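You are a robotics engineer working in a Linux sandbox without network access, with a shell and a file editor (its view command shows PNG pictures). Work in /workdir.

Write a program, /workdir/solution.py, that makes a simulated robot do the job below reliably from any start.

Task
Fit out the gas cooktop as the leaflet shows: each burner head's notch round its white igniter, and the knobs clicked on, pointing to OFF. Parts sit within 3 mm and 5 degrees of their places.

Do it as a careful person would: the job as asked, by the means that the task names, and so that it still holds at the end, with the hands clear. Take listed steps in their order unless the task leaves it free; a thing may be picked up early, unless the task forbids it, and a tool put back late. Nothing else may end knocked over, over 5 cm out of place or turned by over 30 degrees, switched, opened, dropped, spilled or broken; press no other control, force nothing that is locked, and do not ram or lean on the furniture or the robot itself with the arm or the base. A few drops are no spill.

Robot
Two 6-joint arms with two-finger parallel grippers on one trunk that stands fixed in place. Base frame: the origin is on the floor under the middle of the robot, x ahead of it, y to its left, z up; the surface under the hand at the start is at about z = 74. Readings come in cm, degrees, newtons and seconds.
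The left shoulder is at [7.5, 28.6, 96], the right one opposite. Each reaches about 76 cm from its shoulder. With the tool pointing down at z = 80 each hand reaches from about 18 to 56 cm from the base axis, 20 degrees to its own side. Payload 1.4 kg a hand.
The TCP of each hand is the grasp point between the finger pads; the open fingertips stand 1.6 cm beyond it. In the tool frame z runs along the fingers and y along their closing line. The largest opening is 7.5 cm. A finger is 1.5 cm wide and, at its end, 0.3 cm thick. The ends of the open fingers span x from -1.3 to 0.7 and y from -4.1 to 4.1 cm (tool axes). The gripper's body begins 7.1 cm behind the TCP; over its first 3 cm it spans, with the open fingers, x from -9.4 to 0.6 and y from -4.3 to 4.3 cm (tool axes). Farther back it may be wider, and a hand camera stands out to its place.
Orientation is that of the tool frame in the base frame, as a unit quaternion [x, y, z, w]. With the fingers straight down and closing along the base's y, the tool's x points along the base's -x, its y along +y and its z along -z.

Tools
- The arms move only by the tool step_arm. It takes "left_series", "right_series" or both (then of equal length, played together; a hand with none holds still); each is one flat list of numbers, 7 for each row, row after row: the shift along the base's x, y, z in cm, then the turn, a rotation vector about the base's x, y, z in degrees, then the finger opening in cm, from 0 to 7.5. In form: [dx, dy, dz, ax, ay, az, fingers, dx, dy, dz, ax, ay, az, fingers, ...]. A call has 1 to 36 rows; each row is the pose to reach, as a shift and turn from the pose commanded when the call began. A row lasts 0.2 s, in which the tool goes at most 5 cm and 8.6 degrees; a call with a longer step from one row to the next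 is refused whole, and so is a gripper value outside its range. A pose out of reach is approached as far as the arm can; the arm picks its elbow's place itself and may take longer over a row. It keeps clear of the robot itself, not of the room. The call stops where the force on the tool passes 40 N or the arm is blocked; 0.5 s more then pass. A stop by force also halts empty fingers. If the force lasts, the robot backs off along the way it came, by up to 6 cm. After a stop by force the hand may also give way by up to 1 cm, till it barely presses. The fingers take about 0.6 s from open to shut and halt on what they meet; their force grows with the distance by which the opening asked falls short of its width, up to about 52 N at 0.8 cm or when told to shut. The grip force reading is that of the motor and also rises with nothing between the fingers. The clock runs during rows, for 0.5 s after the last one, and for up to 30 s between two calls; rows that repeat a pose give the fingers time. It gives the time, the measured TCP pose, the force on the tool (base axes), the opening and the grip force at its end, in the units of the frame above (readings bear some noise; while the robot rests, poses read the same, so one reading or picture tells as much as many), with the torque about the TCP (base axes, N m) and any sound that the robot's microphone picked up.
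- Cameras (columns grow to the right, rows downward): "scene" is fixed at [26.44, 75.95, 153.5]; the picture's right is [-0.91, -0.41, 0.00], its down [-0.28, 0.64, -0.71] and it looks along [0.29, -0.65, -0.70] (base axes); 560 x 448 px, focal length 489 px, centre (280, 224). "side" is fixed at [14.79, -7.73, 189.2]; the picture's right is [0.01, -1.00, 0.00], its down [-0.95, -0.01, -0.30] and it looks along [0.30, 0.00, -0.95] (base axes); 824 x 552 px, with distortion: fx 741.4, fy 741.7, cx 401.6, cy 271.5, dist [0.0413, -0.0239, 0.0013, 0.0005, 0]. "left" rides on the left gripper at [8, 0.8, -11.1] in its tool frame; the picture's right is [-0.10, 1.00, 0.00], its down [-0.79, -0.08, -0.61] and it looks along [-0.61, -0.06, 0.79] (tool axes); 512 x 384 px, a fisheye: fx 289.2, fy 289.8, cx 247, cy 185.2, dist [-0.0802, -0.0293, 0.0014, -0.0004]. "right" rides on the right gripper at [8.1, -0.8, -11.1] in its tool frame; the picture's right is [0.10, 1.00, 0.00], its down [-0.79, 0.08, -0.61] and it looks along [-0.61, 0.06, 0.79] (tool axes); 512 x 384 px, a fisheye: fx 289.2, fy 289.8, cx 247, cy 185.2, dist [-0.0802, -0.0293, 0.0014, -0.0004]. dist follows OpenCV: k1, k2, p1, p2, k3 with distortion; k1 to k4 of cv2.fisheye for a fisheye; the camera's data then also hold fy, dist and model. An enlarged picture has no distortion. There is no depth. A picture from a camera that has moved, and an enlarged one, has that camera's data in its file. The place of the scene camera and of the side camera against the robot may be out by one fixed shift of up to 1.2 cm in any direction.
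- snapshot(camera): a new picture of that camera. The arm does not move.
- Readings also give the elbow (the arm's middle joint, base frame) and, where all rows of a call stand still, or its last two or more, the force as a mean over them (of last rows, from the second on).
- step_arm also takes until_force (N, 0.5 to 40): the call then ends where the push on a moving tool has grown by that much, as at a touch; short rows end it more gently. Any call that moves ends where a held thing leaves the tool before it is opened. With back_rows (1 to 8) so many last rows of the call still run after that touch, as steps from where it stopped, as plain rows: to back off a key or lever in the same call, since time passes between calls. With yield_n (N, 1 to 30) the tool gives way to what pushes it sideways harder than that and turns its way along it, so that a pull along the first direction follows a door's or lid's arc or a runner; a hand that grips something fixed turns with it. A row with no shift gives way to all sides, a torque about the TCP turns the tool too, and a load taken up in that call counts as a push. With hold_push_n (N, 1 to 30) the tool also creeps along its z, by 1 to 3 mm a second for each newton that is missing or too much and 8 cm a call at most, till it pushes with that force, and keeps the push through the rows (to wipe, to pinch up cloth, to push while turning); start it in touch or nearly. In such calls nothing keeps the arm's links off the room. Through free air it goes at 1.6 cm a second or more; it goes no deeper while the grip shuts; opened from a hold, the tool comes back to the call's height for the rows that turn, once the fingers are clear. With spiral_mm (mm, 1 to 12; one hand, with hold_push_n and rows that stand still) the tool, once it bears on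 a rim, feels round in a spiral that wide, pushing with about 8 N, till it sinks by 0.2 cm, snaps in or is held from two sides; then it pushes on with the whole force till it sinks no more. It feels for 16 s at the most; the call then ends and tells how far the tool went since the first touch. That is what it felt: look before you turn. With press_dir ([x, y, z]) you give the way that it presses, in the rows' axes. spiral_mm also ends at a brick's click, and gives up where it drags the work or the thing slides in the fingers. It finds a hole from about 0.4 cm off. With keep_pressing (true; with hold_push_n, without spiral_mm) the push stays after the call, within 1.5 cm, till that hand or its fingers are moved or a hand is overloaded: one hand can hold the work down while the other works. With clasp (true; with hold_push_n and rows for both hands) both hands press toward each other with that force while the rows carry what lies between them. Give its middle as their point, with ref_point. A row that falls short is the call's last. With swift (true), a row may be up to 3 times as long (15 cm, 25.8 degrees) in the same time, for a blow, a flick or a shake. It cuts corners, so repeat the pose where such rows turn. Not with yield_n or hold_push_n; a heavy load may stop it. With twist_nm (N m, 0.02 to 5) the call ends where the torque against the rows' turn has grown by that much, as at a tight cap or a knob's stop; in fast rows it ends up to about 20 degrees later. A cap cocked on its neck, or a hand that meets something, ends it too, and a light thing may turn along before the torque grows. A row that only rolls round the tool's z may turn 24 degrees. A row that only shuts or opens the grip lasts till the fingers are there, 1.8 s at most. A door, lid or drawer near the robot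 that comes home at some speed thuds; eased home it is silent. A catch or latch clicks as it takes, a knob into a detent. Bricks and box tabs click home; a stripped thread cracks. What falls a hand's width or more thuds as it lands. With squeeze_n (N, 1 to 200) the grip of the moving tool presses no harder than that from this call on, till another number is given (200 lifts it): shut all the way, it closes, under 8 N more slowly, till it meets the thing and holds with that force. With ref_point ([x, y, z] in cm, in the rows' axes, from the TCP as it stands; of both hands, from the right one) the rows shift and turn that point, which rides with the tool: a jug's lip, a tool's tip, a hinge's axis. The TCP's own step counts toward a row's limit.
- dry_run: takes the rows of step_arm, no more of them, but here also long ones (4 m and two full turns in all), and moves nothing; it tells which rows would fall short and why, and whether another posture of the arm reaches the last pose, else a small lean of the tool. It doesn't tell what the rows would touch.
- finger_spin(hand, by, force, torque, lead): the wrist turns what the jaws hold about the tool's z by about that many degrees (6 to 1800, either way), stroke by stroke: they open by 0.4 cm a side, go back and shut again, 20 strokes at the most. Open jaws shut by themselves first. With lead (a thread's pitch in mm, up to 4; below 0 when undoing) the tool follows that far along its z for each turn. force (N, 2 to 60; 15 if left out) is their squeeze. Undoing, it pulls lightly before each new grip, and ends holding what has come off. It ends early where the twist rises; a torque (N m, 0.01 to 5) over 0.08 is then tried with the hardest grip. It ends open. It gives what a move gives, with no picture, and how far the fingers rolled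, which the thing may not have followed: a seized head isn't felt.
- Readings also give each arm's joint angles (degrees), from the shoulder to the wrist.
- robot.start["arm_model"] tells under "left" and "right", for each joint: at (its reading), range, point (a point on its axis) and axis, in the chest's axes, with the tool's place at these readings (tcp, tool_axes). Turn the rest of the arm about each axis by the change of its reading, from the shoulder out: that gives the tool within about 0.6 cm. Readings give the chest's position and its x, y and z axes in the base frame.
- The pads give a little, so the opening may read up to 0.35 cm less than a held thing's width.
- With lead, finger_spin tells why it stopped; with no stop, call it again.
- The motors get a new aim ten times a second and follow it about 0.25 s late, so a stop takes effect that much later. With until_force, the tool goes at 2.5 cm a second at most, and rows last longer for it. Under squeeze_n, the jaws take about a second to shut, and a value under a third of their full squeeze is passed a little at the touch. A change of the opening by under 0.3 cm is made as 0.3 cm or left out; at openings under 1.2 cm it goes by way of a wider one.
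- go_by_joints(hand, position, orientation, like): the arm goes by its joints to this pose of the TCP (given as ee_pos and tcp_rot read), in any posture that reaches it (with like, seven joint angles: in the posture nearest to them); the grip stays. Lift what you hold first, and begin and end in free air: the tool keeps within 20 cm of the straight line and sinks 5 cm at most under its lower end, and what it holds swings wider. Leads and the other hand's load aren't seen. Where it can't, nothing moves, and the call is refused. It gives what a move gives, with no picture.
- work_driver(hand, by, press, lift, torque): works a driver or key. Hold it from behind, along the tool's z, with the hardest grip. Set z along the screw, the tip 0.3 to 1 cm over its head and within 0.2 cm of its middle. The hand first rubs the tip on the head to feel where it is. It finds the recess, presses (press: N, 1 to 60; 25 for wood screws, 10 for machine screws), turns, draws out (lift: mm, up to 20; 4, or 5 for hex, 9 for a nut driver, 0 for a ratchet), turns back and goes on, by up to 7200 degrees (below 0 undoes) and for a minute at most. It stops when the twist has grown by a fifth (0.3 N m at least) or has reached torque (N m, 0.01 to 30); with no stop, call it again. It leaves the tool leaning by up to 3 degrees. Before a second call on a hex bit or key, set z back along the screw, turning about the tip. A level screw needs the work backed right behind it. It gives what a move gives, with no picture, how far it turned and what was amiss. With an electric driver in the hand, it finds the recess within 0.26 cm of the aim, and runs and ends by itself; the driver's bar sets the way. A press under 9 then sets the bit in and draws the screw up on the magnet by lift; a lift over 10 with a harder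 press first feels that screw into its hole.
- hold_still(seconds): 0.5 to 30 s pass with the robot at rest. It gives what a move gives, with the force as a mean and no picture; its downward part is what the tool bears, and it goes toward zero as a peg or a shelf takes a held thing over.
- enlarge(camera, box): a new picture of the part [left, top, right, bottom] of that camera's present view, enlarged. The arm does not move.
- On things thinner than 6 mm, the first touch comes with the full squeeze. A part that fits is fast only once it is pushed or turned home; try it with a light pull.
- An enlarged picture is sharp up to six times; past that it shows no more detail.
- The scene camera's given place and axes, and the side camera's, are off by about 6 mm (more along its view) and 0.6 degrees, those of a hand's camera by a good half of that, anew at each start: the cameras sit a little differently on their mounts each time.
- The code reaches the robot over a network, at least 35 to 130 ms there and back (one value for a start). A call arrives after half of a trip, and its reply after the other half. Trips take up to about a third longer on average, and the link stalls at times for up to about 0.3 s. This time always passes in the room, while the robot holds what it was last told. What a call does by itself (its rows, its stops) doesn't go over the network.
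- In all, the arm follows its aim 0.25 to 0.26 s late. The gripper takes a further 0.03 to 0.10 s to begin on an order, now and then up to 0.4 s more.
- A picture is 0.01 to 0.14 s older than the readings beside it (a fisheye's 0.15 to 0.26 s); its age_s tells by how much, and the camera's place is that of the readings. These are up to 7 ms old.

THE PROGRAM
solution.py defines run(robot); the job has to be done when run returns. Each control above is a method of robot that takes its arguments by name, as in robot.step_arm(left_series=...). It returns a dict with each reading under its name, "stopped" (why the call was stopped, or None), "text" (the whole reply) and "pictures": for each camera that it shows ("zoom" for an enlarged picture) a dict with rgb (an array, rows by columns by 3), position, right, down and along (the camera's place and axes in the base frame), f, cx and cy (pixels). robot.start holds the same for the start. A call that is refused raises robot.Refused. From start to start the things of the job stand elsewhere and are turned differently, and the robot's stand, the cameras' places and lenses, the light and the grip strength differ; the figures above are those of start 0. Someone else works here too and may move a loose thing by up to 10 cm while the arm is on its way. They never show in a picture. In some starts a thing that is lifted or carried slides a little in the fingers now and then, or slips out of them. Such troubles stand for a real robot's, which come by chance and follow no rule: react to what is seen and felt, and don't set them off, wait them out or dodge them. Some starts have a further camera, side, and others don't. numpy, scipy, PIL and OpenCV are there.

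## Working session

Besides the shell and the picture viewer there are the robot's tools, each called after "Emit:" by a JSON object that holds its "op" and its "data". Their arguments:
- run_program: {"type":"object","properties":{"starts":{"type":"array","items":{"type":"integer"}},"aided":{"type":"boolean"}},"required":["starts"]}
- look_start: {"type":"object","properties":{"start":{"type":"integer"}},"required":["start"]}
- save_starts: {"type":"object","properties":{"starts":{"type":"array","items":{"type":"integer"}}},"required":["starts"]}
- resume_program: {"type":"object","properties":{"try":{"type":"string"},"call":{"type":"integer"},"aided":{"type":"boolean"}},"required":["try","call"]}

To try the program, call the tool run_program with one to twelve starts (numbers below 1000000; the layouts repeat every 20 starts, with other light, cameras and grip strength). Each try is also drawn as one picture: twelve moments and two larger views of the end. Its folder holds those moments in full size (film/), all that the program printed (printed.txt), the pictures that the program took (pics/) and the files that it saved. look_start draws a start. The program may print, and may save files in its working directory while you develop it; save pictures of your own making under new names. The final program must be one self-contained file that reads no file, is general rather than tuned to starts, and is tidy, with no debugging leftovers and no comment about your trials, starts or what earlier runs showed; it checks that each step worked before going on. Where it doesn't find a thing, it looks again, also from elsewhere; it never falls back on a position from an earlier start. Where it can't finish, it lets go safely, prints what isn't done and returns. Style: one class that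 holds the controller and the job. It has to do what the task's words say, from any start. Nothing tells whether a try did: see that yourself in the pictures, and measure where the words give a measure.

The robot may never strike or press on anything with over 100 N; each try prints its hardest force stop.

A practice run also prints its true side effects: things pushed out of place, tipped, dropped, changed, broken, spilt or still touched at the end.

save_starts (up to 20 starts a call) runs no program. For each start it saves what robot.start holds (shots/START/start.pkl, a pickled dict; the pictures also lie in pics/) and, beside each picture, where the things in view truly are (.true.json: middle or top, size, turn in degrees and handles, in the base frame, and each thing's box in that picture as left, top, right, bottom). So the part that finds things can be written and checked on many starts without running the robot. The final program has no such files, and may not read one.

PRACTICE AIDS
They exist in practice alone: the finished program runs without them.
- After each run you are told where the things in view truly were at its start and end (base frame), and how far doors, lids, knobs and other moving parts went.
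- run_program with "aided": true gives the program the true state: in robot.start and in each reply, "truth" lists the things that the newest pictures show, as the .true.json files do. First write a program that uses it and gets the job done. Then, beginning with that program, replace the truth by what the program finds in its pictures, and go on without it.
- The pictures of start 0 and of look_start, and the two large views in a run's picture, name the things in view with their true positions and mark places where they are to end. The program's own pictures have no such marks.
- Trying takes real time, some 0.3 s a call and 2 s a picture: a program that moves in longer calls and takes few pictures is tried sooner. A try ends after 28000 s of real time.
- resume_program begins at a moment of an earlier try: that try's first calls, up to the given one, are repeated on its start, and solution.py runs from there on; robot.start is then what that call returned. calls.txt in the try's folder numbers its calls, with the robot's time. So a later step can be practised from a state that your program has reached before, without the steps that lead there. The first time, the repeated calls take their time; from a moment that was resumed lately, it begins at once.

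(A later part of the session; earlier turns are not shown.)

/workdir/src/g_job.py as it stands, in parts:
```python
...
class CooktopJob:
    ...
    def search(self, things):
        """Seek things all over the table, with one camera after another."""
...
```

```bash
cd /workdir && cat src/c_shape.py src/d_vision.py; cat dev/tail.py; cat dev/nt.sh
```

```text
# ---------------------------------------------------------------------------------------------
# Shapes and the edges that they show
# ---------------------------------------------------------------------------------------------

RING = np.array([turn(UP * angle)[0] for angle in range(0, 360, 30)])


def make_shape(lathes=(), solids=(), lines=(), notch=None):
    """Build a shape.

    lathes: (x, y, profile) with a profile of (radius, z) corners, turned about a vertical axis.
    solids: convex bodies, each given by its corners; they only hide edges.
    lines: straight edges as pairs of points.
    notch: (root radius, half width) of a slot cut into the lathes on their -x side.
    """
    circles, cones = [], []
    for x, y, profile in lathes:
        circles += [(x, y, r, z) for r, z in profile if r > 0]
        cones += [(x, y, *a, *b) for a, b in zip(profile, profile[1:])]
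    shape = SimpleNamespace(circles=np.array(circles, float).reshape(-1, 4),
                            cones=np.array(cones, float).reshape(-1, 6),
                            solids=[hull_solid(corners) for corners in solids],
                            lines=np.array(lines, float).reshape(-1, 2, 3), notch=notch)
    shape.points = np.vstack([*(RING * r + [x, y, z] for x, y, r, z in circles), *shape.lines, *solids])
    shape.corners = box_corners(shape.points.min(0), shape.points.max(0))
    shape.middle = shape.corners.mean(0)
    return shape


def box_corners(low, high):
    return np.array(list(itertools.product(*zip(low, high))), float)


def box_edges(low, high):
    return [(a, b) for a, b in itertools.combinations(box_corners(low, high), 2)
            if np.sum(a != b) == 1]


def hull_solid(corners):
    faces = np.unique(ConvexHull(corners).equations.round(6), axis=0)
    return faces[:, :3], -faces[:, 3]


def around(shape, frame, margin):
    """Points that enclose a shape, with a margin."""
    half = shape.corners[-1] - shape.middle
    if len(shape.circles) and np.ptp(shape.circles[:, :2], axis=0).max() == 0:
        rim = shape.middle + RING * (half + margin)
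        return apply(frame, np.vstack([rim + UP * side * (half[2] + margin / 2) for side in (-1, 1)]))
    return apply(frame, box_corners(shape.corners[0] - margin, shape.corners[-1] + margin))


def height_span(shape, frame):
    heights = apply(frame, shape.points)[:, 2]
    return heights.min(), heights.max()


def resting(shape, point, rotation):
    """The pose in which a shape, turned as given, stands on level ground at a point."""
    frame = pose(-rotation @ shape.middle * [1, 1, 0], rotation)
    return shifted(frame, point - UP * height_span(shape, frame)[0])


def polygon_edges(corners):
    return list(zip(corners, corners[1:] + corners[:1]))


def in_notch(shape, x, y):
    root, half_width = shape.notch
    return (x < 0.01 - root) & (np.abs(y) < half_width + 0.01)


def hidden(shape, points, eye, slack=0.03):
    """Tell for each point whether the shape lies between it and the eye (in the shape's frame)."""
    rays = eye - points
    length = norm(rays)[:, None]
    rays = rays / length
    result = np.zeros(len(points), bool)
    with np.errstate(divide="ignore", invalid="ignore"):
        if len(shape.cones):
            cx, cy, r0, z0, r1, z1 = shape.cones.T
            px, py, pz = points[:, :1] - cx, points[:, 1:2] - cy, points[:, 2:] - z0
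            dx, dy, dz = rays[:, :1], rays[:, 1:2], rays[:, 2:]
            flat = z0 == z1
            slope = np.where(flat, 0, (r1 - r0) / (z1 - z0))
            radius, growth = r0 + slope * pz, slope * dz
            a = dx * dx + dy * dy - growth * growth
            b = px * dx + py * dy - radius * growth
            root = np.sqrt(b * b - a * (px * px + py * py - radius * radius))
            for sign in (-1, 1):
                way = np.where(flat, -pz / dz, (sign * root - b) / a)
                x, y = px + way * dx, py + way * dy
                share = np.where(flat, (np.hypot(x, y) - r0) / (r1 - r0),
                                 (pz + way * dz) / (z1 - z0))
                hit = (way > slack) & (way < length) & (share >= 0) & (share <= 1)
                if shape.notch:
                    hit &= ~in_notch(shape, x, y)
                result |= hit.any(1)
        for normals, offsets in shape.solids:
            rate = rays @ normals.T + 1e-12
            way = (offsets - points @ normals.T) / rate
            enter = np.where(rate < 0, way, 0).max(1)
            leave = np.where(rate > 0, way, length).min(1)
            result |= leave > np.maximum(enter, 0) + slack
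    return result


def cone_outlines(cones, eye):
    """The straight lines along which the eye sees the cones' sides turn away."""
    cx, cy, r0, z0, r1, z1 = cones[np.abs(cones[:, 3] - cones[:, 5]) > 0.1].T
    cosine = (r0 + (r1 - r0) / (z1 - z0) * (eye[2] - z0)) / np.hypot(eye[0] - cx, eye[1] - cy)
    lines = []
    for sign in (-1, 1):
        angle = np.arctan2(eye[1] - cy, eye[0] - cx) + sign * np.arccos(np.clip(cosine, -1, 1))
        ends = [np.c_[cx + r * np.cos(angle), cy + r * np.sin(angle), z]
                for r, z in ((r0, z0), (r1, z1))]
        lines.append(np.stack(ends, 1)[np.abs(cosine) < 1])
    return np.concatenate(lines)


def spread(lengths, spacing, least):
    """Evenly spaced samples on several curves: each one's curve and its share of that curve."""
    counts = np.maximum(least, np.round(lengths / spacing)).astype(int)
    index = np.repeat(np.arange(len(counts)), counts)
    return index, (np.arange(len(index)) - (np.cumsum(counts) - counts)[index] + 0.5) / counts[index]


def edge_samples(shape, eye, pixel, spacing):
    """Points and tangents on all edges, about `spacing` pixels apart; a pixel spans `pixel` rad."""
    x, y, r, z = shape.circles.T
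    index, share = spread(2 * np.pi * r / norm(np.c_[x, y, z] - eye), spacing * pixel, 10)
    cos, sin = np.cos(2 * np.pi * share), np.sin(2 * np.pi * share)
    points = np.c_[x[index] + r[index] * cos, y[index] + r[index] * sin, z[index]]
    tangents = np.c_[-sin, cos, 0 * cos]
    lines = np.concatenate([cone_outlines(shape.cones, eye), shape.lines])
    along = lines[:, 1] - lines[:, 0]
    sight = lines.mean(1) - eye
    index, share = spread(norm(np.cross(along, sight)) / norm(sight) ** 2, spacing * pixel, 0)
    turned = len(points) + np.searchsorted(index, len(lines) - len(shape.lines))
    points = np.vstack([points, lines[index, 0] + along[index] * share[:, None]])
    tangents = np.vstack([tangents, along[index] / norm(along[index])[:, None]])
    keep = np.ones(len(points), bool)
    if shape.notch:
        keep[:turned] = ~in_notch(shape, points[:turned, 0], points[:turned, 1])
    return points[keep], tangents[keep]


# ---------------------------------------------------------------------------------------------
# Fitting shapes to pictures
# ---------------------------------------------------------------------------------------------

def camera_frame(picture):
    axes = np.column_stack([picture["right"], picture["down"], picture["along"]])
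    return pose(picture["position"], Rotation.from_matrix(axes).as_matrix())


def make_view(picture, frame, screens=()):
    """Prepare an undistorted picture for fitting; screens are (shape, pose) pairs in the way."""
    rgb = np.asarray(picture["rgb"])
    return SimpleNamespace(rgb=rgb, frame=frame, f=picture["f"], size=np.array(rgb.shape[1::-1]),
                           centre=np.array([picture["cx"], picture["cy"]]) - 0.5,
                           screens=list(screens), cache={})


def gradients(view):
    """Colour gradients, in units of the weakest edge worth trusting."""
    if "gradients" not in view.cache:
        tone = view.rgb.astype(np.float32)
        level = cv2.GaussianBlur(tone.mean(2), (0, 0), 6)[..., None] + 20
        tone = cv2.GaussianBlur(tone, (0, 0), 0.8)
        gx, gy = (cv2.Sobel(tone, cv2.CV_32F, *order, scale=1 / 8) / level
                  for order in ((1, 0), (0, 1)))
        grain = np.percentile(np.sqrt((gx * gx + gy * gy).sum(2))[::3, ::3], 40)
        floor = np.float32(max(0.02, 3.5 * grain))
        view.cache["gradients"] = gx / floor, gy / floor
    return view.cache["gradients"]


def project(view, points):
    local = apply(inverse(view.frame), points)
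    return local[..., :2] / np.maximum(local[..., 2:], 1e-3) * view.f + view.centre


def sight_lines(view, pixels):
    flat = (np.asarray(pixels, float) - view.centre) / view.f
    rays = np.concatenate([flat, np.ones_like(flat[..., :1])], -1) @ view.frame[:3, :3].T
    return rays / norm(rays)[..., None]


def along_sight(view, point, height):
    """Where the line of sight through a point reaches a height."""
    eye = view.frame[:3, 3]
    return eye + (point - eye) * (height - eye[2]) / (point[2] - eye[2])


def screened(view, points):
    """Tell for each point whether one of the view's screens hides it."""
    result = np.zeros(len(points), bool)
    for shape, frame in view.screens:
        back = inverse(frame)
        result |= hidden(shape, apply(back, points), apply(back, view.frame[:3, 3]))
    return result


def visible_edges(view, shape, frame, spacing=5.0, border=3):
    """Points and tangents (in the shape's frame) of the edges that the view should show."""
    eye = apply(inverse(frame), view.frame[:3, 3])
    points, tangents = edge_samples(shape, eye, 1 / view.f, spacing)
    placed = apply(frame, points)
    pixels = project(view, placed)
    keep = np.all((pixels > border) & (pixels < view.size - 1 - border), 1)
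    keep &= (placed - view.frame[:3, 3]) @ view.frame[:3, 2] > 3
    keep[keep] = ~hidden(shape, points[keep], eye)
    keep[keep] = ~screened(view, placed[keep])
    return points[keep], tangents[keep]


def edge_pixels(view, frame, points, tangents):
    """Picture positions and unit normals of edge samples."""
    pixels = project(view, apply(frame, points))
    along = project(view, apply(frame, points + 0.01 * tangents)) - pixels
    return pixels, along[:, ::-1] * [1, -1] / np.maximum(norm(along), 1e-9)[:, None]


def edge_rates(view, frame, points, normals):
    """How fast edge samples move along their normals as the shape shifts and turns (in rad)."""
    to_camera = inverse(view.frame) @ frame
    local = apply(to_camera, points)
    slope = np.c_[normals, -np.sum(normals * local[:, :2], 1) / local[:, 2]]
    slope = slope * view.f / local[:, 2:] @ to_camera[:3, :3]
    return np.c_[slope, np.cross(points, slope)]


def edges_along(view, pixels, normals, span):
    """Rightly oriented edges at each pixel within `span` along each normal.

    Gives their exact offsets and how clear they are (0 to 1; 0 where there is none).
    """
    offsets = np.arange(-span - 1, span + 2.0)
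    grid = (pixels[:, None] + normals[:, None] * offsets[:, None]).astype(np.float32)
    gx, gy = (cv2.remap(part, grid, None, cv2.INTER_LINEAR) for part in gradients(view))
    nx, ny = normals[:, None, :1], normals[:, None, 1:]
    strength = norm(gx * nx + gy * ny) - 1.2 * norm(gy * nx - gx * ny)
    before, here, after = strength[:, :-2], strength[:, 1:-1], strength[:, 2:]
    clarity = np.where((here >= before) & (here > after) & (here > 0.3), here / (abs(here) + 1), 0)
    bend = np.minimum(before + after - 2 * here, -1e-6)
    return offsets[1:-1] + np.clip(0.5 * (before - after) / bend, -0.5, 0.5), clarity


def nearest_edges(view, pixels, normals, reach):
    """Offset along each normal to the likeliest edge, and how clear that edge is."""
    offsets, clarity = edges_along(view, pixels, normals, int(np.ceil(2.5 * reach)))
    pick = np.arange(len(pixels)), np.argmax(clarity * np.exp(-0.5 * (offsets / reach) ** 2), 1)
    return offsets[pick], clarity[pick]


def edge_support(view, shape, frame, spacing=5.0):
    """For each edge sample that should show, how well the picture bears it out (0 to 1)."""
    points, tangents = visible_edges(view, shape, frame, spacing)
    if len(points) == 0:
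        return np.zeros(0)
    offset, clarity = nearest_edges(view, *edge_pixels(view, frame, points, tangents), 1.0)
    return np.minimum(1.5 * clarity, 1) * np.exp(-0.5 * (offset / 0.9) ** 2)


def deviation(prior, frame):
    away = inverse(prior) @ frame
    return np.r_[away[:3, 3], np.radians(turn_of(away[:3, :3]))]


def stiffness_of(doubt):
    return 1 / np.r_[doubt[:3], np.radians(doubt[3:])] ** 2


def stepped(frame, step):
    return frame @ pose(step[:3], turn(np.degrees(step[3:])))


def refine(view, shape, start, prior, doubt, reaches=(4, 2.5, 1.5, 1.0)):
    """Fit a shape's pose to the nearest edges of a view.

    The fit begins at `start` and is held near `prior` by `doubt`: the expected errors along
    (cm) and about (degrees) the shape's own axes.
    """
    frame, stiffness = start, stiffness_of(doubt)
    for reach in reaches:
        points, tangents = visible_edges(view, shape, frame)
        for _ in range(3 if len(points) else 0):
            pixels, normals = edge_pixels(view, frame, points, tangents)
            offset, clarity = nearest_edges(view, pixels, normals, reach)
            rates = edge_rates(view, frame, points, normals)
            weight = (clarity / (1 + (offset / (0.6 * reach)) ** 2) / reach) ** 2
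            frame = stepped(frame, np.linalg.solve(
                np.diag(stiffness) + rates.T @ (rates * weight[:, None]),
                rates.T @ (weight * offset) - stiffness * deviation(prior, frame)))
    support = edge_support(view, shape, frame)
    return SimpleNamespace(pose=frame, score=support.sum() / max(len(support), 25),
                           count=support.sum())


def settle(view, shape, start, prior, doubt, reach):
    """Search at random, ever more narrowly, among poses that move the edges by some `reach` pixels."""
    points, tangents = visible_edges(view, shape, start, 8.0)
    if len(points) < 8:
        return start
    pixels, normals = edge_pixels(view, start, points, tangents)
    rates, stiffness = edge_rates(view, start, points, normals), stiffness_of(doubt)
    span = int(3 * reach)
    support = np.minimum(1.5 * edges_along(view, pixels, normals, span)[1], 1)
    support = np.pad(support, ((0, 0), (1, 1)))
    rows = np.arange(len(points)) * support.shape[1] + span + 1.5
    random, steps, away = np.random.default_rng(0), np.zeros((1, 6)), deviation(prior, start)
    for size, keep in zip(reach * np.array([1, 0.6, 0.35, 0.2]), (40, 20, 10, 1)):
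        slack = max(size / 3.5, 1)
        near = np.max([np.roll(support, by, 1) * np.exp(-0.5 * (by / slack) ** 2)
                       for by in range(-int(2 * slack), int(2 * slack) + 1)], 0).ravel()
        scatter = np.linalg.inv(4 * rates.T @ rates / len(points) / size ** 2 + np.diag(stiffness))
        draws = random.normal(size=(1500, 6)) @ np.linalg.cholesky(scatter).T
        steps = np.vstack([steps, draws + steps[random.integers(len(steps), size=len(draws))]])
        scores = near[(np.clip(steps @ rates.T, -span - 1, span + 1) + rows).astype(int)].mean(1)
        steps = steps[np.argsort(0.002 * (away + steps) ** 2 @ stiffness - scores)[:keep]]
    return stepped(start, steps[0])


def merit(fit):
    """Rewards a fit for the edges that it explains and charges it for those that are missing."""
    return fit.count * (1 - 0.5 / max(fit.score, 0.01))


def orientation_field(view, shrink):
    """Edge directions in a reduced picture, as doubled-angle vectors; clear edges all count alike."""
    if "edges" not in view.cache:
        gx, gy = gradients(view)
        xx, yy, xy = (gx * gx).sum(2), (gy * gy).sum(2), (gx * gy).sum(2)
        angle, strength = np.arctan2(2 * xy, xx - yy) / 2, np.sqrt(xx + yy)
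        across = np.dstack([np.cos(angle), np.sin(angle)])
        grid = np.dstack(np.meshgrid(*map(np.arange, view.size))).astype(np.float32)
        flanks = [cv2.remap(strength, grid + side * across, None, cv2.INTER_LINEAR) for side in (1, -1)]
        crest = strength >= np.maximum(*flanks)
        view.cache["edges"] = np.dstack([xx - yy, 2 * xy]) * (crest / (xx + yy + 1.5))[..., None]
    if shrink not in view.cache:
        field = cv2.GaussianBlur(view.cache["edges"], (0, 0), 0.8 * shrink) * 2.5 * shrink
        field = field[shrink // 2::shrink, shrink // 2::shrink]
        view.cache[shrink] = field / np.maximum(norm(field), 1)[..., None]
    return view.cache[shrink]


def slide_match(view, pixels, normals, reach, shrink, peaks=1):
    """Slide edge samples over the picture by up to `reach` pixels; give the best (score, shift)."""
    span = int(reach / shrink) + 1
    field = orientation_field(view, shrink)
    cells = np.round((pixels - shrink // 2) / shrink).astype(int)
    keep = np.all((cells > -span) & (cells < np.array(field.shape[1::-1]) + span), 1)
    if keep.sum() < 12:
        return []
    cells, normals = cells[keep] + 2 * span, normals[keep]
    low, high = cells.min(0), cells.max(0) + 1
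    template = np.zeros((*(high - low)[::-1], 2), np.float32)
    template[cells[:, 1] - low[1], cells[:, 0] - low[0]] = np.c_[
        normals[:, 0] ** 2 - normals[:, 1] ** 2, 2 * normals.prod(1)]
    field = cv2.copyMakeBorder(field, *[2 * span] * 4, cv2.BORDER_CONSTANT)
    window = field[low[1] - span:high[1] + span, low[0] - span:high[0] + span]
    scores = cv2.matchTemplate(window, template, cv2.TM_CCORR) * keep.mean() / np.sum(template ** 2)
    found = []
    for _ in range(peaks):
        _, score, _, place = cv2.minMaxLoc(scores)
        cv2.circle(scores, place, 5, -1.0, -1)
        found.append((score, (np.array(place) - span) * shrink))
    return found


def find(view, shape, guess, doubt, tries=40):
    """Fit a shape that may lie well off the guess: by some 2.5 times the doubt.

    Outlines of varied distance and orientation are slid over the view, and the best are followed up.
    """
    doubt, eye = np.asarray(doubt, float), view.frame[:3, 3]
    sight = apply(guess, shape.middle) - eye
    reach = 2.5 * doubt[:3].max() * view.f / min(norm(sight), 40) + 6
    reach = min(reach, 0.35 * view.size.min())
    shrink = int(np.clip(reach / 20, 2, 5))
    points, tangents = visible_edges(view, shape, guess, 2.0 * shrink, -reach / 2)
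    draws = np.random.default_rng(0).normal(size=(tries if len(points) else 0, 6)) * doubt
    matches = []
    for draw in draws * np.linspace(0, 1, len(draws))[:, None] ** 0.3 * 1.3:
        frame = guess @ pose(draw[:3], turn(draw[3:]))
        pixels, normals = edge_pixels(view, frame, points, tangents)
        middle = pixels.mean(0)
        for score, shift in slide_match(view, pixels, normals, reach, shrink):
            rotation = swing(*sight_lines(view, [middle, middle + shift]))
            matches.append((score, pose(eye - rotation @ eye, rotation) @ frame))
    starts, outlines = [], []
    for _, frame in sorted(matches, key=lambda match: -match[0]):
        outline = project(view, apply(frame, points))
        if len(starts) < 7 and all(norm(outline - other).mean() > 2 * shrink for other in outlines):
            starts.append(frame)
            outlines.append(outline)
    fits = []
    for start in starts[:2] + [guess] + starts[2:]:
        start = settle(view, shape, start, guess, doubt, 3 * shrink)
        fits.append(refine(view, shape, start, guess, doubt))
        fits.sort(key=lambda fit: -fit.score)
        if len(fits) > 1 and fits[1].score > max(0.6, fits[0].score - 0.01):
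            return fits[0]
    start = settle(view, shape, fits[0].pose, guess, doubt, 4 * shrink)
    return max(fits[0], refine(view, shape, start, guess, doubt), key=lambda fit: fit.score)


def plan_view(view, centre, half_size, scale):
    """Redraw a picture as seen straight down from its camera, at `scale` pixels per cm."""
    eye = view.frame[:3, 3]
    size = int(2 * half_size * scale)
    picture = {"rgb": np.zeros((size, size, 3)), "f": scale * (eye[2] - centre[2]),
               "cx": size / 2 - scale * (centre[0] - eye[0]),
               "cy": size / 2 + scale * (centre[1] - eye[1])}
    plan = make_view(picture, pose(eye, np.diag([1.0, -1.0, -1.0])))
    rays = sight_lines(plan, np.dstack(np.meshgrid(np.arange(size), np.arange(size))))
    grid = project(view, eye + 100 * rays).astype(np.float32)
    plan.rgb = cv2.remap(view.rgb, grid, None, cv2.INTER_LINEAR, borderMode=cv2.BORDER_REPLICATE)
    return plan


def scan(plan, shape, frame, reach, peaks):
    """The likeliest (score, pose) of a shape within `reach` cm, sideways, of a pose."""
    points, tangents = visible_edges(plan, shape, frame, 3.0, -plan.size[0])
    scale = plan.f / (plan.frame[2, 3] - apply(frame, shape.middle)[2])
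    matches = slide_match(plan, *edge_pixels(plan, frame, points, tangents), reach * scale, 2, peaks)
    return [(score, shifted(frame, np.r_[shift * [1, -1] / scale, 0])) for score, shift in matches]


def best_yaw(view, shape, frame):
    """Turn a round shape to where its straight edges show best; give that pose and the evidence."""
    along = shape.lines[:, 1] - shape.lines[:, 0]
    index, share = spread(norm(along), 0.1, 2)
    points, tangents = shape.lines[index, 0] + along[index] * share[:, None], along[index]
    yaws = np.arange(0, 360, 2.0)
    rotations = Rotation.from_rotvec(yaws[:, None] * UP, degrees=True).as_matrix()
    eyes = np.repeat(apply(inverse(frame), view.frame[:3, 3]) @ rotations, len(points), 0)
    shown = ~hidden(shape, np.tile(points, (len(yaws), 1)), eyes)
    points, tangents = ((vectors @ rotations.transpose(0, 2, 1)).reshape(-1, 3)
                        for vectors in (points, tangents))
    shown &= ~screened(view, apply(frame, points))
    reach = max(1.2, 0.05 * view.f / norm(frame[:3, 3] - view.frame[:3, 3]))
    offset, clarity = nearest_edges(view, *edge_pixels(view, frame, points, tangents), reach)
    support = np.minimum(1.5 * clarity, 1) * np.exp(-0.5 * (offset / reach) ** 2)
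    evidence = np.sum(((support - 0.3) * shown).reshape(len(yaws), -1), 1)
    yaw = yaws[np.argmax(evidence)]
    rival = evidence[np.abs(wrap(yaws - yaw)) > 30].max()
    return frame @ level_pose((0, 0, 0), yaw), evidence.max() - max(rival, 0)


# ================= DEV HARNESS =================
import pickle as _pk, time as _tm, traceback as _tb, functools as _ft
np.set_printoptions(precision=2,suppress=True,linewidth=200)
_D=SimpleNamespace(depth=0,n=0,job=None,truth=[],fits=[],t0=_tm.time(),f=None)
def _say(*a):
    if _D.f is None: _D.f=open('notes.txt','a')
    print(f'[{_D.n}]'+' '*_D.depth,*a,file=_D.f,flush=True)
def _P(F):
    if F is None: return 'None'
    if F[2,2]<-0.2: return f"T({F[0,3]:.2f},{F[1,3]:.2f},{F[2,3]:.2f} h{np.degrees(np.arctan2(-F[0,1],F[1,1])):.1f} t{180-lean_of(F):.1f})"
    return f"({F[0,3]:.2f},{F[1,3]:.2f},{F[2,3]:.2f} y{yaw_of(F):.1f} l{lean_of(F):.1f})"
def _A(a):
    if isinstance(a,np.ndarray) and a.shape==(4,4): return _P(a)
    if a is ROUGH: return 'ROUGH'
    if a is FINE: return 'FINE'
    if isinstance(a,SimpleNamespace):
        if hasattr(a,'cost'): return f'move {a.cost:.1f}'+(f' {a.hand} {_P(a.part.pose@a.grasp)} -> {_P(a.goal@a.grasp)} final={a.final}' if np.isfinite(a.cost) else '')
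        if hasattr(a,'kind'): return a.kind.name
        if hasattr(a,'name'): return a.name
        return 'ns'
    if isinstance(a,(float,np.floating)): return f'{a:.2f}'
    if isinstance(a,list): return f'[{len(a)}]'
    return str(a)
class _Rob:
    def __init__(s,r): s._r=r; s.start=r.start; s.Refused=r.Refused
    def __getattr__(s,name):
        fn=getattr(s._r,name)
        def call(**kw):
            r=fn(**kw); _D.n+=1
            if r.get('truth'): _D.truth=r['truth']
            if name=='enlarge' and _D.n<4: _say('enlarge keys',list(r))
            if name not in('enlarge','snapshot'):
                h='left' if 'left_series' in kw or kw.get('hand')=='left' else 'right'
                rows=np.reshape(kw.get(h+'_series',[0]*7),(-1,7))
                extra=[l for l in r['text'].split('\n') if l.strip() and not l.startswith(('left_','right_','chest','clock','truth')) and 'joints allow' not in l]
                p0=np.array(_D.job.reading[h+'_ee_pos']); 
                if h+'_ee_pos' in r: _say(f" ~{h[0]} n{len(rows)} d{rows[-1,:3]} r{norm(rows[-1,3:6]):.1f} got{np.array(r[h+'_ee_pos'])-p0} F{np.array(r[h+'_contact_force'])} w{r[h+'_gripper_width']}/{r[h+'_finger_force']}",{k:v for k,v in kw.items() if 'series' not in k} or '',r['stopped'] or '',' | '.join(extra)[:300])
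            return r
        return call
def _wrap(name,enter=True):
    fn=getattr(CooktopJob,name)
    def w(self,*a,**k):
        if enter: _say(name,*map(_A,a)); _D.depth+=1
        try: r=fn(self,*a,**k)
        except Exception as e:
            if not getattr(e,'told',0): _say('!! TROUBLE in',name,e,'' if type(e) is RuntimeError else _tb.format_exc()); e.told=1
            raise
        finally:
            if enter: _D.depth-=1
        if name=='correct_arm':
            e=self.arm_error[a[0]]; _say(' err',e[:3,3],turn_of(e[:3,:3]))
        elif name=='sight_held':
            G=inverse(self.held.grasp); _say(' held',_P(self.held_pose()),'in tool',G[:3,3],G[:3,2],_T(self.held))
        elif name=='examine': _say('examine',a[0],_A(a[1]),_P(a[2]),'->',r and (_P(r.pose),round(r.score,2),_T(a[1],r.pose)))
        elif name in('insert','set_down'): _say(' =>',[(p.kind.name,_P(p.pose),bool(p.seat),_T(p)) for p in self.parts if p is _D.last])
        elif name=='unconfirmed':
            if r: _say('unconfirmed',[(p.kind.name,_P(p.pose),p.lost) for p in r])
        elif r is not None and name not in('photograph',): _say(' ->' if enter else name,_A(r))
        if name=='approach': _D.last=a[1]
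        return r
    setattr(CooktopJob,name,w)
def _T(part,F=None):
    F=part.pose if F is None else F
    if part is _D.job.held: F=_D.job.held_pose()
    if F is None: return ''
    c=apply(F,part.kind.shape.middle); T=[t for t in _D.truth if t['name']==part.kind.name]
    if not T: return ''
    t=min(T,key=lambda t:norm(c-t['centre']))
    return f"truth{np.array(t['centre'])-c} y{wrap(t['yaw']+90):.0f} l{t['tilt']}"
for _n in 'calibrate_camera register locate_leaflet survey search check_table check_seats approach pick set_down insert line_up lower sink release press_home recover fill travel give_up_held'.split():
    if hasattr(CooktopJob,_n): _wrap(_n)
for _n in 'correct_arm sight_held examine next_move unconfirmed carry'.split(): _wrap(_n,False)
_NAMES={id(k.shape):k.name for k in ROUND_KINDS+[GRATE,STRIP,LEAFLET,COOKTOP,COOKTOP_OUTLINE]}
_photo=CooktopJob.photograph
def _ph(self,*a,**k):
    v=_photo(self,*a,**k); v.n=_D.n; return v
CooktopJob.photograph=_ph
def _rec(views,shape,guess,doubt,tries,f):
    nm=_NAMES.get(id(shape),'fingers')
    scr=lambda v:[(_NAMES.get(id(s)) or s,F) for s,F in v.screens]
    _D.fits.append(dict(n=_D.n,name=nm,views=[dict(n=v.n,frame=v.frame,f=v.f,centre=v.centre,screens=scr(v)) for v in views],guess=guess,doubt=np.array(doubt),tries=tries,fit=f,truth=_D.truth,shape=shape if nm=='fingers' else None))
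    return nm
_find=find
def find(view,shape,guess,doubt,tries=40):
    t=_tm.time(); f=_find(view,shape,guess,doubt,tries); nm=_rec([view],shape,guess,doubt,tries,f)
    d=inverse(guess)@f.pose
    _say(f' find {nm} s{f.score:.2f} c{f.count:.0f} d{d[:3,3]} r{turn_of(d[:3,:3]).round(1)} {_tm.time()-t:.1f}s')
    return f
_by=best_yaw
def best_yaw(view,shape,frame):
    F,e=_by(view,shape,frame); _say(f' yaw {yaw_of(inverse(frame)@F):.0f} ev{e:.1f}'); return F,e
def run(robot):
    import os; _say(os.getcwd())
    job=_D.job=CooktopJob(_Rob(robot))
    try: DEV(job) if 'DEV' in globals() else job.run()
    except Exception: _say(_tb.format_exc()); print(_tb.format_exc()[-300:])
    finally:
        _pk.dump(_D.fits,open('fits.pkl','wb'))
        _pk.dump(dict(cooktop=job.cooktop.pose,leaflet=job.leaflet.pose,strip=job.strip.pose,parts=[p.pose for p in job.parts]),open('state.pkl','wb'))
        _say('END',f'{_tm.time()-_D.t0:.0f}s real, cpu {_tm.process_time():.0f}s')
#!/bin/bash
# nt.sh run from to : compact notes
awk -v a=$2 -v b=$3 '{n=substr($1,2)+0; if(n>=a&&n<=b)print}' /workdir/runs/$1/notes.txt | sed 's/ *\(left\|right\) joints allow.*//; s/large /L/g; s/small /s/g; s/burner //g; s/flame //g; s/control //g; s/  */ /g; s/\[ /[/g' | grep -v ' yaw 0 ev[0-9][0-9]' | cut -c1-${4:-170}
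```

```bash
cd /workdir && dev/nt.sh 018_start104 100 160 220; ls runs/018_start104 | head -30
```

```text
[100] ~l n2 d[0. 0. -0.5] r0.0 got[0.02 -0.04 -0.5 ] F[-0.1 0. -0.6] w5.47/56.7 
[101] ~l n2 d[0. 0. -0.5] r0.0 got[-0.07 0.04 -0.46] F[-0.8 -0.6 3. ] w5.47/56.5 
[101] -> True
[102] find Lhead s0.71 c361 d[0.03 0. -0.03] r[-0. -0.2 0.1] 0.2s
[102] held (56.94,14.06,77.66 y0.2 l0.2) in tool [0.61 -0.02 2.34] [-0.42 0. -0.91] truth[0.56 -1.06 0.09] y0 l0
[102] find cooktop s0.73 c195 d[-0.01 -0.03 -0.04] r[0. 0. -0.] 0.4s
[102] err [-0.8 1.48 -0.18] [-1.16 2.45 1.62]
[102] -> 0.02
[102] release
[103] ~l n2 d[0. 0. 0.] r0.0 got[0.06 -0.01 -0.15] F[1.3 -0.3 0.3] w7.28/0.1 
[104] ~l n3 d[0. 0. 3.49] r0.0 got[0.11 -0.02 3.23] F[-0.3 -0.2 -1.3] w7.28/0.0 
[105] find Lhead s0.75 c392 d[0.04 0.01 0.12] r[0. -0.3 0.2] 0.2s
[105] find cooktop s0.74 c201 d[0.06 0.01 0.13] r[-0.1 -0.1 0.1] 0.2s
[105] err [-0.82 1.47 -0.3 ] [-1.08 2.59 1.48]
[105] => [('Lhead', '(56.95,14.09,77.70 y0.2 l0.0)', True, 'truth[0.55 -1.09 -0.05] y0 l0')]
[105] fill shead
[105] check_table
[106] next_move move 10.0 left T(30.57,37.11,76.38 h97.8 t10.0) -> T(31.93,18.18,76.38 h-70.0 t10.0) final=False
[106] approach left shead T(0.12,0.15,2.38 h-130.0 t10.0)
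[107] ~l n2 d[0. 0. 0.] r0.0 got[-0.08 0.03 0.22] F[0.6 -1. -1.1] w6.08/0.1 
[107] travel left T(30.57,37.11,76.38 h97.8 t10.0)
[108] ~l n2 d[0. 0. 1.16] r0.0 got[0.05 -0.03 0.93] F[1.2 -0.1 -1.1] w6.08/0.2 
[109] ~l n21 d[-26.1 23.19 -0.31] r118.9 got[-25.93 23.32 -0.09] F[0.5 1. -0.6] w6.08/0.1 
[110] ~l n3 d[-0.17 -0.13 -3.95] r0.8 got[-0.32 -0.13 -3.83] F[-0.5 0.1 1. ] w6.08/0.0 
[111] find shead s0.71 c304 d[0.35 -0.7 0.09] r[-1.4 -1.1 -1.6] 1.4s
[111] err [-0.26 0.98 0.17] [-1.62 0.46 0.62]
[111] pick left shead T(0.12,0.15,2.38 h-130.0 t10.0)
[112] ~l n7 d[-0.41 0.19 -1.85] r2.5 got[-0.4 0.07 -1.95] F[0.4 -0.2 1.9] w6.08/0.0 
[113] find shead s0.76 c585 d[0.01 -0.03 -0.05] r[-0.2 0.1 -0.2] 0.5s
[113] yaw 0 ev6.7
[113] err [-0.24 0.98 0.23] [-1.85 0.43 0.61]
[114] ~l n2 d[-0.03 0.12 -2.45] r0.8 got[0.09 0.12 -2.5 ] F[-0.5 0. 1. ] w6.08/0.0 {'until_force': 15} 
[115] find shead s0.76 c543 d[0.04 -0.03 0.02] r[0.1 0.1 -0. ] 0.3s
[115] yaw 0 ev4.5
[115] err [-0.19 0.99 0.2 ] [-1.86 0.55 0.62]
[116] ~l n2 d[0. 0. 0.] r0.0 got[-0.05 0.04 -0.03] F[0.2 0.4 0. ] w4.25/56.8 
[117] find shead s0.77 c578 d[-0.15 0.16 0.05] r[0.1 -0.2 0.5] 0.7s
[117] yaw -74 ev0.2
[117] held (30.71,37.33,74.02 y-133.9 l0.2) in tool [0.21 -0.04 2.26] [-0.17 -0. -0.99] truth[0.49 -1.24 0.03] y-132 l0
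[117] set_down (32.00,18.00,74.00 y60.0 l0.0)
[117] travel left T(31.98,18.19,76.26 h-69.9 t9.9)
[118] ~l n2 d[0. 0. 2.49] r0.0 got[-0.1 -0.02 2.4 ] F[0.4 -0.7 -1.2] w4.25/56.7 
[119] ~l n25 d[2.6 -16.28 0.05] r142.4 got[2.7 -16.17 0.18] F[-0.5 0.2 -0.6] w4.25/57.0 
[120] ~l n5 d[-0.59 -2.84 -0.01] r23.7 got[-0.68 -2.89 -0.02] F[0.1 0.1 -0.4] w4.25/57.6 
[121] find shead s0.71 c524 d[0.02 -0.02 -0. ] r[0.2 0. -0. ] 0.6s
[121] yaw -48 ev0.8
[121] held (32.04,18.06,76.62 y60.1 l0.3) in tool [0.2 -0.01 2.26] [-0.17 0. -0.98] truth[0.66 -0.47 -0.17] y62 l1
[122] find cooktop s0.29 c7 d[-0.81 -1.26 0.56] r[-0.1 -0.7 -1.8] 0.3s
[123] ~l n7 d[-0.04 -0.07 -1.02] r0.3 got[0.03 -0.19 -0.9 ] F[-1.2 0.2 -0.8] w4.25/56.8 
[123] sink left 3.60
[124] ~l n2 d[0. 0. -0.5] r0.0 got[-0.06 0.07 -0.49] F[-1. 0.6 -0.4] w4.25/57.3 
[125] ~l n2 d[0. 0. -0.5] r0.0 got[-0.01 -0.01 -0.53] F[-1. 0.7 0.2] w4.25/56.9 
[126] ~l n2 d[0. 0. -0.5] r0.0 got[-0.02 0. -0.46] F[-0.3 -0.3 0.3] w4.25/56.7 
[127] ~l n2 d[0. 0. -0.5] r0.0 got[-0.07 -0.01 -0.16] F[-1.1 0.7 18.8] w4.25/57.2 
[128] ~l n2 d[0. 0. -0.5] r0.0 got[0.01 0.09 -0.25] F[-2.1 0.5 28.5] w4.25/57.5 
[129] ~l n2 d[0. 0. -0.5] r0.0 got[-0.21 0.13 -0.47] F[-1.8 -0.2 30.7] w4.25/57.3 
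[130] ~l n2 d[0. 0. -0.5] r0.0 got[0.18 -0.13 0.29] F[-0.3 -1.2 18.5] w4.25/56.7 stopped in row 2 (left hand): the force on the tool passed its limit at 43 N (the readings are from after the stop); the commanded pose is 
[130] !! TROUBLE in sink the left arm was stopped: stopped in row 2 (left hand): the force on the tool passed its limit at 43 N (the readings are from after the stop); the commanded pose is now the measured one 
[130] recover
[130] set_down (32.00,18.00,74.00 y90.0 l0.0)
[130] travel left T(31.86,18.13,76.26 h-39.9 t10.0)
[131] ~l n2 d[0. 0. 2.9] r0.0 got[-0.46 0.29 2.23] F[-0.4 -0.9 -1.8] w4.25/56.7 stops so far: 1, the hardest at 43 N
[132] ~l n2 d[0.46 -0.29 0.67] r0.9 got[0.47 -0.29 0.77] F[0.7 -0.5 -2.1] w4.25/57.0 stops so far: 1, the hardest at 43 N
[133] ~l n7 d[0.01 -0.07 -0.1 ] r30.5 got[-0.06 -0.24 -0.07] F[1.3 -0.5 -1.7] w4.25/56.0 stops so far: 1, the hardest at 43 N
[134] find shead s0.74 c568 d[-0.03 0. 0.37] r[-1.3 1.2 0.1] 0.4s
[134] yaw 140 ev1.1
[134] held (31.91,17.80,76.95 y89.7 l1.6) in tool [0.12 -0.03 1.9 ] [-0.14 0. -0.99] truth[0.61 -0.73 -0.2 ] y91 l1
[135] find cooktop s0.64 c33 d[0.45 -0.78 0.39] r[-1.5 1.1 1. ] 1.4s
[136] ~l n7 d[0.12 0.15 -1.34] r1.6 got[0.19 0.31 -1.15] F[-0.6 0. -0.8] w4.25/56.6 stops so far: 1, the hardest at 43 N
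[136] sink left 3.60
[137] ~l n2 d[0. 0. -0.5] r0.0 got[0.03 0.01 -0.56] F[-0.4 -0.6 0.8] w4.25/56.4 stops so far: 1, the hardest at 43 N
[138] ~l n2 d[0. 0. -0.5] r0.0 got[-0.01 -0.04 -0.47] F[0.8 -0.2 -0.9] w4.25/56.9 stops so far: 1, the hardest at 43 N
[139] ~l n2 d[0. 0. -0.5] r0.0 got[-0.03 -0.02 -0.48] F[0.5 0.1 0.7] w4.25/57.0 stops so far: 1, the hardest at 43 N
[140] ~l n2 d[0. 0. -0.5] r0.0 got[-0.05 0. -0.21] F[0.1 1.6 15.6] w4.25/56.6 stops so far: 1, the hardest at 43 N
[141] ~l n2 d[0. 0. -0.5] r0.0 got[-0.09 0.05 -0.19] F[0.2 1.9 29.8] w4.25/57.2 stops so far: 1, the hardest at 43 N
[142] ~l n2 d[0. 0. -0.5] r0.0 got[-0.36 0.18 -0.34] F[-1.1 2.4 36.1] w4.25/56.8 stops so far: 1, the hardest at 43 N
[143] ~l n2 d[0. 0. -0.5] r0.0 got[0.37 -0.24 0.48] F[1.3 0.7 20.3] w4.25/56.7 stopped in row 2 (left hand): the force on the tool passed its limit at 50 N (the readings are from after the stop); the commanded pose is no
[143] !! TROUBLE in sink the left arm was stopped: stopped in row 2 (left hand): the force on the tool passed its limit at 50 N (the readings are from after the stop); the commanded pose is now the measured one 
[143] give_up_held
[143] sink left 20
[144] ~l n2 d[0. 0. -0.5] r0.0 got[-0.19 0.12 -0.24] F[-0.7 2. 28.8] w4.25/56.8 stops so far: 2, the hardest at 50 N
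[145] ~l n2 d[0. 0. -0.5] r0.0 got[-0.23 0.13 -0.28] F[-0.9 1. 37.9] w4.25/57.0 stops so far: 2, the hardest at 50 N
[146] ~l n2 d[0. 0. -0.5] r0.0 got[0.44 -0.26 0.53] F[1. 0.9 17.6] w4.25/56.7 stopped in row 2 (left hand): the force on the tool passed its limit at 48 N (the readings are from after the stop); the commanded pose is now
[146] !! TROUBLE in sink the left arm was stopped: stopped in row 2 (left hand): the force on the tool passed its limit at 48 N (the readings are from after the stop); the commanded pose is now the measured one 
[146] release
[147] ~l n2 d[0. 0. 0.] r0.0 got[0.46 0.53 0.09] F[3.2 1.8 20.4] w6.1/0.0 stops so far: 3, the hardest at 50 N
[148] ~l n3 d[0. 0. 3.7] r0.0 got[-0.92 -0.17 2.93] F[-0.1 -0.8 -0.7] w6.15/0.0 stops so far: 3, the hardest at 50 N
[149] ~l n2 d[0. 0. 0.76] r0.0 got[-0.02 0.02 0.71] F[-0.1 -0.5 -0.5] w6.15/0.0 stops so far: 3, the hardest at 50 N
[150] ~l n2 d[0. 0. 1.53] r0.0 got[0.06 -0.06 1.6 ] F[0. -0.5 -1.6] w6.15/0.1 stops so far: 3, the hardest at 50 N
[150] check_table
[152] unconfirmed [('shead', '(31.92,18.08,74.03 y90.2 l1.0)', True), ('knob', '(37.75,12.75,74.00 y-152.9 l0.0)', False)]
[152] travel left T(14.00,58.00,97.00 h70.0 t0.0)
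[153] ~l n20 d[-18.06 39.66 15.78] r110.3 got[-18.26 39.64 15.93] F[-0.5 0. -1. ] w6.15/0.0 stops so far: 3, the hardest at 50 N
[154] unconfirmed [('shead', '(31.92,18.08,74.03 y90.2 l1.0)', True)]
[154] survey side [1] [1]
[156] find shead s0.68 c223 d[-0.08 -0.03 -0.04] r[-0. -0.2 -0. ] 0.1s
[156] yaw 92 ev28.7
[156] find Lhead s0.27 c117 d[-0.62 0.2 -0. ] r[-0.2 -0.6 0. ] 0.2s
[156] find Lring s0.29 c133 d[-0.45 0.26 -0.01] r[-0.1 0.2 -0. ] 0.2s
[156] find sring s0.37 c126 d[0.01 0.06 -0.01] r[0. -0.3 0. ] 0.1s
[156] find Lcap s0.25 c60 d[-0.05 0.71 -0. ] r[0. 0.1 -0. ] 0.1s
[156] find scap s0.43 c84 d[-0.1 0.03 0. ] r[0.3 -0.3 0. ] 0.1s
[156] find knob s0.26 c64 d[-0.04 -0.44 -0. ] r[0.3 0. 0. ] 0.1s
[156] examine side shead (32.32,18.68,74.00 y0.0 l0.0) -> ('(32.23,18.65,74.00 y92.3 l0.0)', np.float64(0.75), 'truth[0.57 -1.15 -0.05] y92 l0')
[157] find shead s0.69 c224 d[0.03 -0.02 -0.41] r[0.1 -0.3 -0.1] 0.6s
[157] yaw 92 ev28.0
[157] examine side shead (32.32,18.68,74.00 y0.0 l0.0) -> ('(32.23,18.65,74.00 y92.3 l0.0)', np.float64(0.76), 'truth[0.57 -1.15 -0.05] y92 l0')
[158] find shead s0.52 c143 d[-0.1 -0.05 0.73] r[-0.5 2.7 0. ] 1.3s
[158] yaw 88 ev22.2
[158] examine side shead T(32.51,18.68,76.50 h-0.0 t0.0) -> ('T(32.41,18.62,76.56 h-87.6 t3.0)', np.float64(0.57), 'truth[0.45 -1.14 -0.11] y92 l0')
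[159] find shead s0.48 c159 d[1.05 0.21 0.58] r[6.2 -26.4 -0.6] 0.5s
[159] yaw -94 ev15.6
[159] examine side shead (34.18,19.10,75.45 y-168.0 l62.0) -> ('(33.32,18.68,74.44 y93.6 l35.3)', np.float64(0.52), 'truth[0.2 -1.16 -0.26] y92 l0')
[160] find shead s0.46 c151 d[0.93 -0.38 0.43] r[-12.9 -29.4 -0. ] 0.6s
[160] yaw -58 ev6.0
[160] examine side shead (33.60,17.63,75.45 y144.0 l62.0) -> None
calls.txt
film
film.png
fits.pkl
notes.txt
pics
printed.txt
solution.py
state.pkl
```

```bash
cd /workdir && cat > dev/sinks.py <<'EOF'
import re,glob,sys,numpy as np
rows=[]
for d in sorted(sum([glob.glob(f'runs/{r}_start*') for r in sys.argv[1:]],[])):
    L=open(d+'/notes.txt').read().split('\n'); lastF=None; ctx=None
    i=0
    while i<len(L):
        l=L[i]
        m=re.search(r'F\[([^\]]*)\]',l)
        if m: lastF=np.array(m.group(1).split(),float)
        for c in ('set_down','insert','pick','give_up'):
            if re.search(r'\]\s+'+c,l): ctx=c+' '+' '.join(l.split()[2:5]) if c=='insert' else c
        if re.search(r'\]\s+sink ',l):
            way=float(l.split()[-1]); steps=[]; j=i+1
            while '~' in L[j]:
                dd=np.array(re.search(r' d\[([^\]]*)\]',L[j]).group(1).split(),float)
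                g=np.array(re.search(r'got\[([^\]]*)\]',L[j]).group(1).split(),float)
                F=np.array(re.search(r'F\[([^\]]*)\]',L[j]).group(1).split(),float)
                steps.append((dd[2],g[2],F[2])); j+=1
            rows.append((d[5:],l.split()[0],ctx,way,lastF[2],steps,L[j].split(']',1)[1].strip()[:20]))
        i+=1
for r in rows:
    mx=max([s[2] for s in r[5]]+[0])
    if mx>6: print(r[0],r[1],r[2][:26].replace('burner ','').replace('insert','i'),f'{r[3]:.1f} F0={r[4]:.0f}',' '.join(f'{-s[1]:.2f}/{s[2]:.0f}' for s in r[5]),r[6])
print(len(rows))
EOF
python3 dev/sinks.py 018
```

```text
018_start101 [64] set_down 2.7 F0=-0 0.54/0 0.22/11 0.12/25 -0.13/13 -> False
018_start101 [120] set_down 3.6 F0=-0 0.58/-1 0.54/-1 0.40/0 0.23/9 0.09/22 -0.10/12 -> False
018_start101 [181] set_down 2.7 F0=-1 0.53/-1 0.36/8 0.11/18 0.21/30 -0.22/15 -> False
018_start101 [270] set_down 2.7 F0=-1 0.50/-0 0.28/8 0.16/20 0.22/29 -0.27/17 -> False
018_start101 [336] i small cap 1.0 F0=-0 0.44/0 0.46/0 0.04/3 0.06/6 -> True
018_start101 [446] give_up 20.0 F0=1 0.50/1 0.59/0 0.37/1 0.57/0 0.48/0 0.53/0 0.14/16 0.21/28 -0.09/16 -> False
018_start101 [481] set_down 2.7 F0=0 0.51/0 0.53/-1 0.37/2 0.13/14 0.31/20 0.23/29 -0.33/16 -> False
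018_start101 [518] i control knob (50.72 1.7 F0=-0 0.55/-0 0.48/1 0.46/0 0.12/7 0.05/10 0.07/12 -> True
018_start101 [557] i control knob (50.69 1.9 F0=1 0.58/-0 0.38/0 0.56/1 0.28/4 0.05/6 -> True
018_start103 [154] set_down 3.6 F0=0 0.45/0 0.58/-0 0.50/0 0.25/7 0.18/21 0.26/29 0.32/34 -0.49/19 !! TROUBLE in sink t
018_start103 [168] set_down 3.6 F0=-0 0.45/0 0.43/-1 0.50/0 0.45/2 0.18/18 0.16/28 -0.23/13 -> False
018_start103 [293] set_down 2.7 F0=-0 0.45/-0 0.18/9 0.06/13 -0.14/2 -> False
018_start103 [445] i control knob (44.99 1.6 F0=0 0.44/0 0.45/1 0.59/5 0.10/10 0.05/13 -> True
018_start104 [62] set_down 3.6 F0=-0 0.45/-0 0.47/0 0.55/0 0.20/15 0.18/28 -0.12/14 -> False
018_start104 [123] set_down 3.6 F0=-1 0.49/-0 0.53/0 0.46/0 0.16/19 0.25/28 0.47/31 -0.29/18 !! TROUBLE in sink t
018_start104 [136] set_down 3.6 F0=-1 0.56/1 0.47/-1 0.48/1 0.21/16 0.19/30 0.34/36 -0.48/20 !! TROUBLE in sink t
018_start104 [143] give_up 20.0 F0=20 0.24/29 0.28/38 -0.53/18 !! TROUBLE in sink t
018_start104 [284] give_up 20.0 F0=-0 0.37/1 0.48/1 0.45/0 0.54/1 0.48/0 0.52/1 0.47/-0 0.50/1 0.49/0 0.53/0 0.55/0 0.46/0 0.54/0 0.49/-1 0.48/1 0.54/1 0.50/2 0.51/1 0.44/6 0.11/12 0.12/25 -0.17/10 -> False
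018_start104 [339] set_down 2.7 F0=1 0.56/0 0.39/2 0.06/12 -0.11/21 -0.09/5 -> False
018_start104 [486] i control knob (44.61 1.7 F0=1 0.49/1 0.47/0 0.54/2 0.08/8 0.04/9 -> True
018_start104 [520] i control knob (44.57 1.7 F0=-1 0.53/1 0.52/-0 0.40/0 0.16/7 0.05/10 -> True
018_start105 [61] set_down 2.7 F0=-0 0.38/-0 0.21/10 0.14/20 -0.19/5 -> False
018_start105 [148] set_down 3.6 F0=-1 0.50/-0 0.51/-2 0.47/-1 0.25/10 0.08/21 -0.09/9 -> False
018_start105 [249] set_down 2.7 F0=0 0.45/0 0.53/0 0.40/-1 0.18/15 0.15/28 -0.18/12 -> False
018_start105 [514] i control knob (51.32 1.7 F0=0 0.57/1 0.40/0 0.49/-0 0.25/9 -> True
018_start106 [78] i large head 1.2 F0=-1 0.22/2 0.14/7 -0.16/2 -> False
018_start106 [88] i large head 1.4 F0=-1 0.50/0 0.02/4 0.17/11 -0.14/2 -> False
018_start106 [98] i large head 1.3 F0=-1 0.37/0 0.09/5 0.13/10 -0.21/2 -> False
018_start106 [111] set_down 2.7 F0=-0 0.60/-1 0.14/6 0.09/11 -0.14/0 -> False
018_start106 [424] i control knob (45.71 1.7 F0=-0 0.52/0 0.47/0 0.50/1 0.14/4 0.08/6 -> True
018_start106 [438] set_down 3.6 F0=0 0.50/-0 0.49/1 0.16/4 0.09/7 -0.16/0 -> False
018_start107 [325] i control knob (45.98 1.7 F0=1 0.41/1 0.49/1 0.53/0 0.17/6 0.07/9 -> True
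018_start107 [361] i control knob (45.97 1.6 F0=-0 0.44/1 0.48/0 0.60/1 0.06/5 0.06/7 -> True
018_start108 [340] set_down 3.6 F0=0 0.52/0 0.51/0 0.47/2 0.09/8 0.09/15 -0.16/6 -> False
018_start108 [417] i control knob (44.66 1.6 F0=-0 0.47/1 0.54/-1 0.44/0 0.06/2 0.09/10 -> True
018_start110 [63] set_down 3.6 F0=-1 0.49/-1 0.52/0 0.40/-0 0.31/6 0.12/20 -0.09/10 -> False
018_start110 [268] i small cap 0.9 F0=0 0.50/-1 0.36/3 0.05/6 -> True
018_start110 [389] set_down 3.6 F0=0 0.48/0 0.59/-0 0.45/0 0.21/6 0.13/19 -0.09/7 -> False
018_start110 [426] i control knob (45.61 1.6 F0=0 0.55/0 0.40/0 0.44/0 0.12/4 0.09/9 -> True
018_start111 [139] set_down 3.6 F0=-0 0.50/-1 0.41/-1 0.57/1 0.11/12 0.11/23 -0.16/10 -> False
018_start111 [396] i control knob (45.85 1.7 F0=1 0.51/0 0.38/1 0.56/-1 0.14/4 0.09/12 -> True
018_start111 [441] i control knob (45.86 1.6 F0=1 0.43/1 0.61/0 0.42/4 0.05/9 0.04/11 0.09/14 -0.15/7 -> False
018_start112 [71] set_down 3.6 F0=-1 0.33/-0 0.64/-1 0.46/0 0.51/-1 0.27/6 0.11/12 -0.15/5 -> False
018_start112 [182] set_down 3.6 F0=1 0.42/0 0.50/1 0.56/-1 0.23/12 0.15/23 -0.14/12 -> False
018_start112 [408] set_down 2.7 F0=1 0.45/2 0.64/1 0.41/3 0.23/16 0.19/28 0.44/34 -0.36/14 !! TROUBLE in sink t
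018_start112 [534] give_up 20.0 F0=1 0.54/-0 0.46/1 0.24/5 0.12/12 -0.11/3 -> False
018_start112 [566] i control knob (45.77 1.7 F0=0 0.48/-0 0.54/-0 0.51/4 0.05/6 0.08/8 0.07/13 -> True
018_start112 [611] i control knob (45.77 1.7 F0=0 0.44/0 0.51/0 0.41/0 0.34/7 -> True
018_start113 [91] set_down 3.6 F0=-0 0.56/-0 0.55/-1 0.49/0 0.20/6 0.15/13 0.09/21 -0.18/10 -> False
018_start113 [206] set_down 2.7 F0=-0 0.46/-1 0.37/7 0.09/18 0.14/24 -0.20/5 -> False
018_start113 [360] i control knob (44.18 1.6 F0=0 0.46/-0 0.45/0 0.50/2 0.08/8 0.07/13 -> True
018_start113 [397] i control knob (44.13 1.7 F0=0 0.46/-0 0.45/0 0.50/3 0.08/9 0.05/12 0.06/16 -0.13/7 -> False
018_start116 [138] set_down 2.7 F0=-0 0.19/3 0.06/8 -0.11/2 -> False
018_start116 [176] i small head 1.6 F0=-0 0.44/-0 0.31/8 0.20/9 0.12/16 -0.19/5 -> False
018_start116 [190] i small head 1.3 F0=1 0.40/2 0.11/10 0.13/12 -0.18/4 -> False
018_start116 [200] i small head 1.5 F0=-0 0.54/0 0.08/6 0.13/12 -0.11/3 -> False
018_start116 [213] set_down 2.7 F0=0 0.46/1 0.24/10 0.12/17 -0.16/3 -> False
018_start116 [242] i small head 1.6 F0=6 0.12/11 0.10/16 -0.11/7 -> False
018_start116 [259] i small head 1.3 F0=-1 0.60/1 0.09/5 0.12/12 -0.11/4 -> False
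018_start116 [271] i small head 1.6 F0=9 0.14/15 0.12/18 -0.14/12 -> False
018_start116 [283] set_down 3.6 F0=-1 0.50/0 0.44/1 0.45/5 0.12/13 0.16/24 -0.17/14 -> False
018_start116 [373] i small flame ring 0.9 F0=0 0.51/1 0.38/6 -> True
170
```

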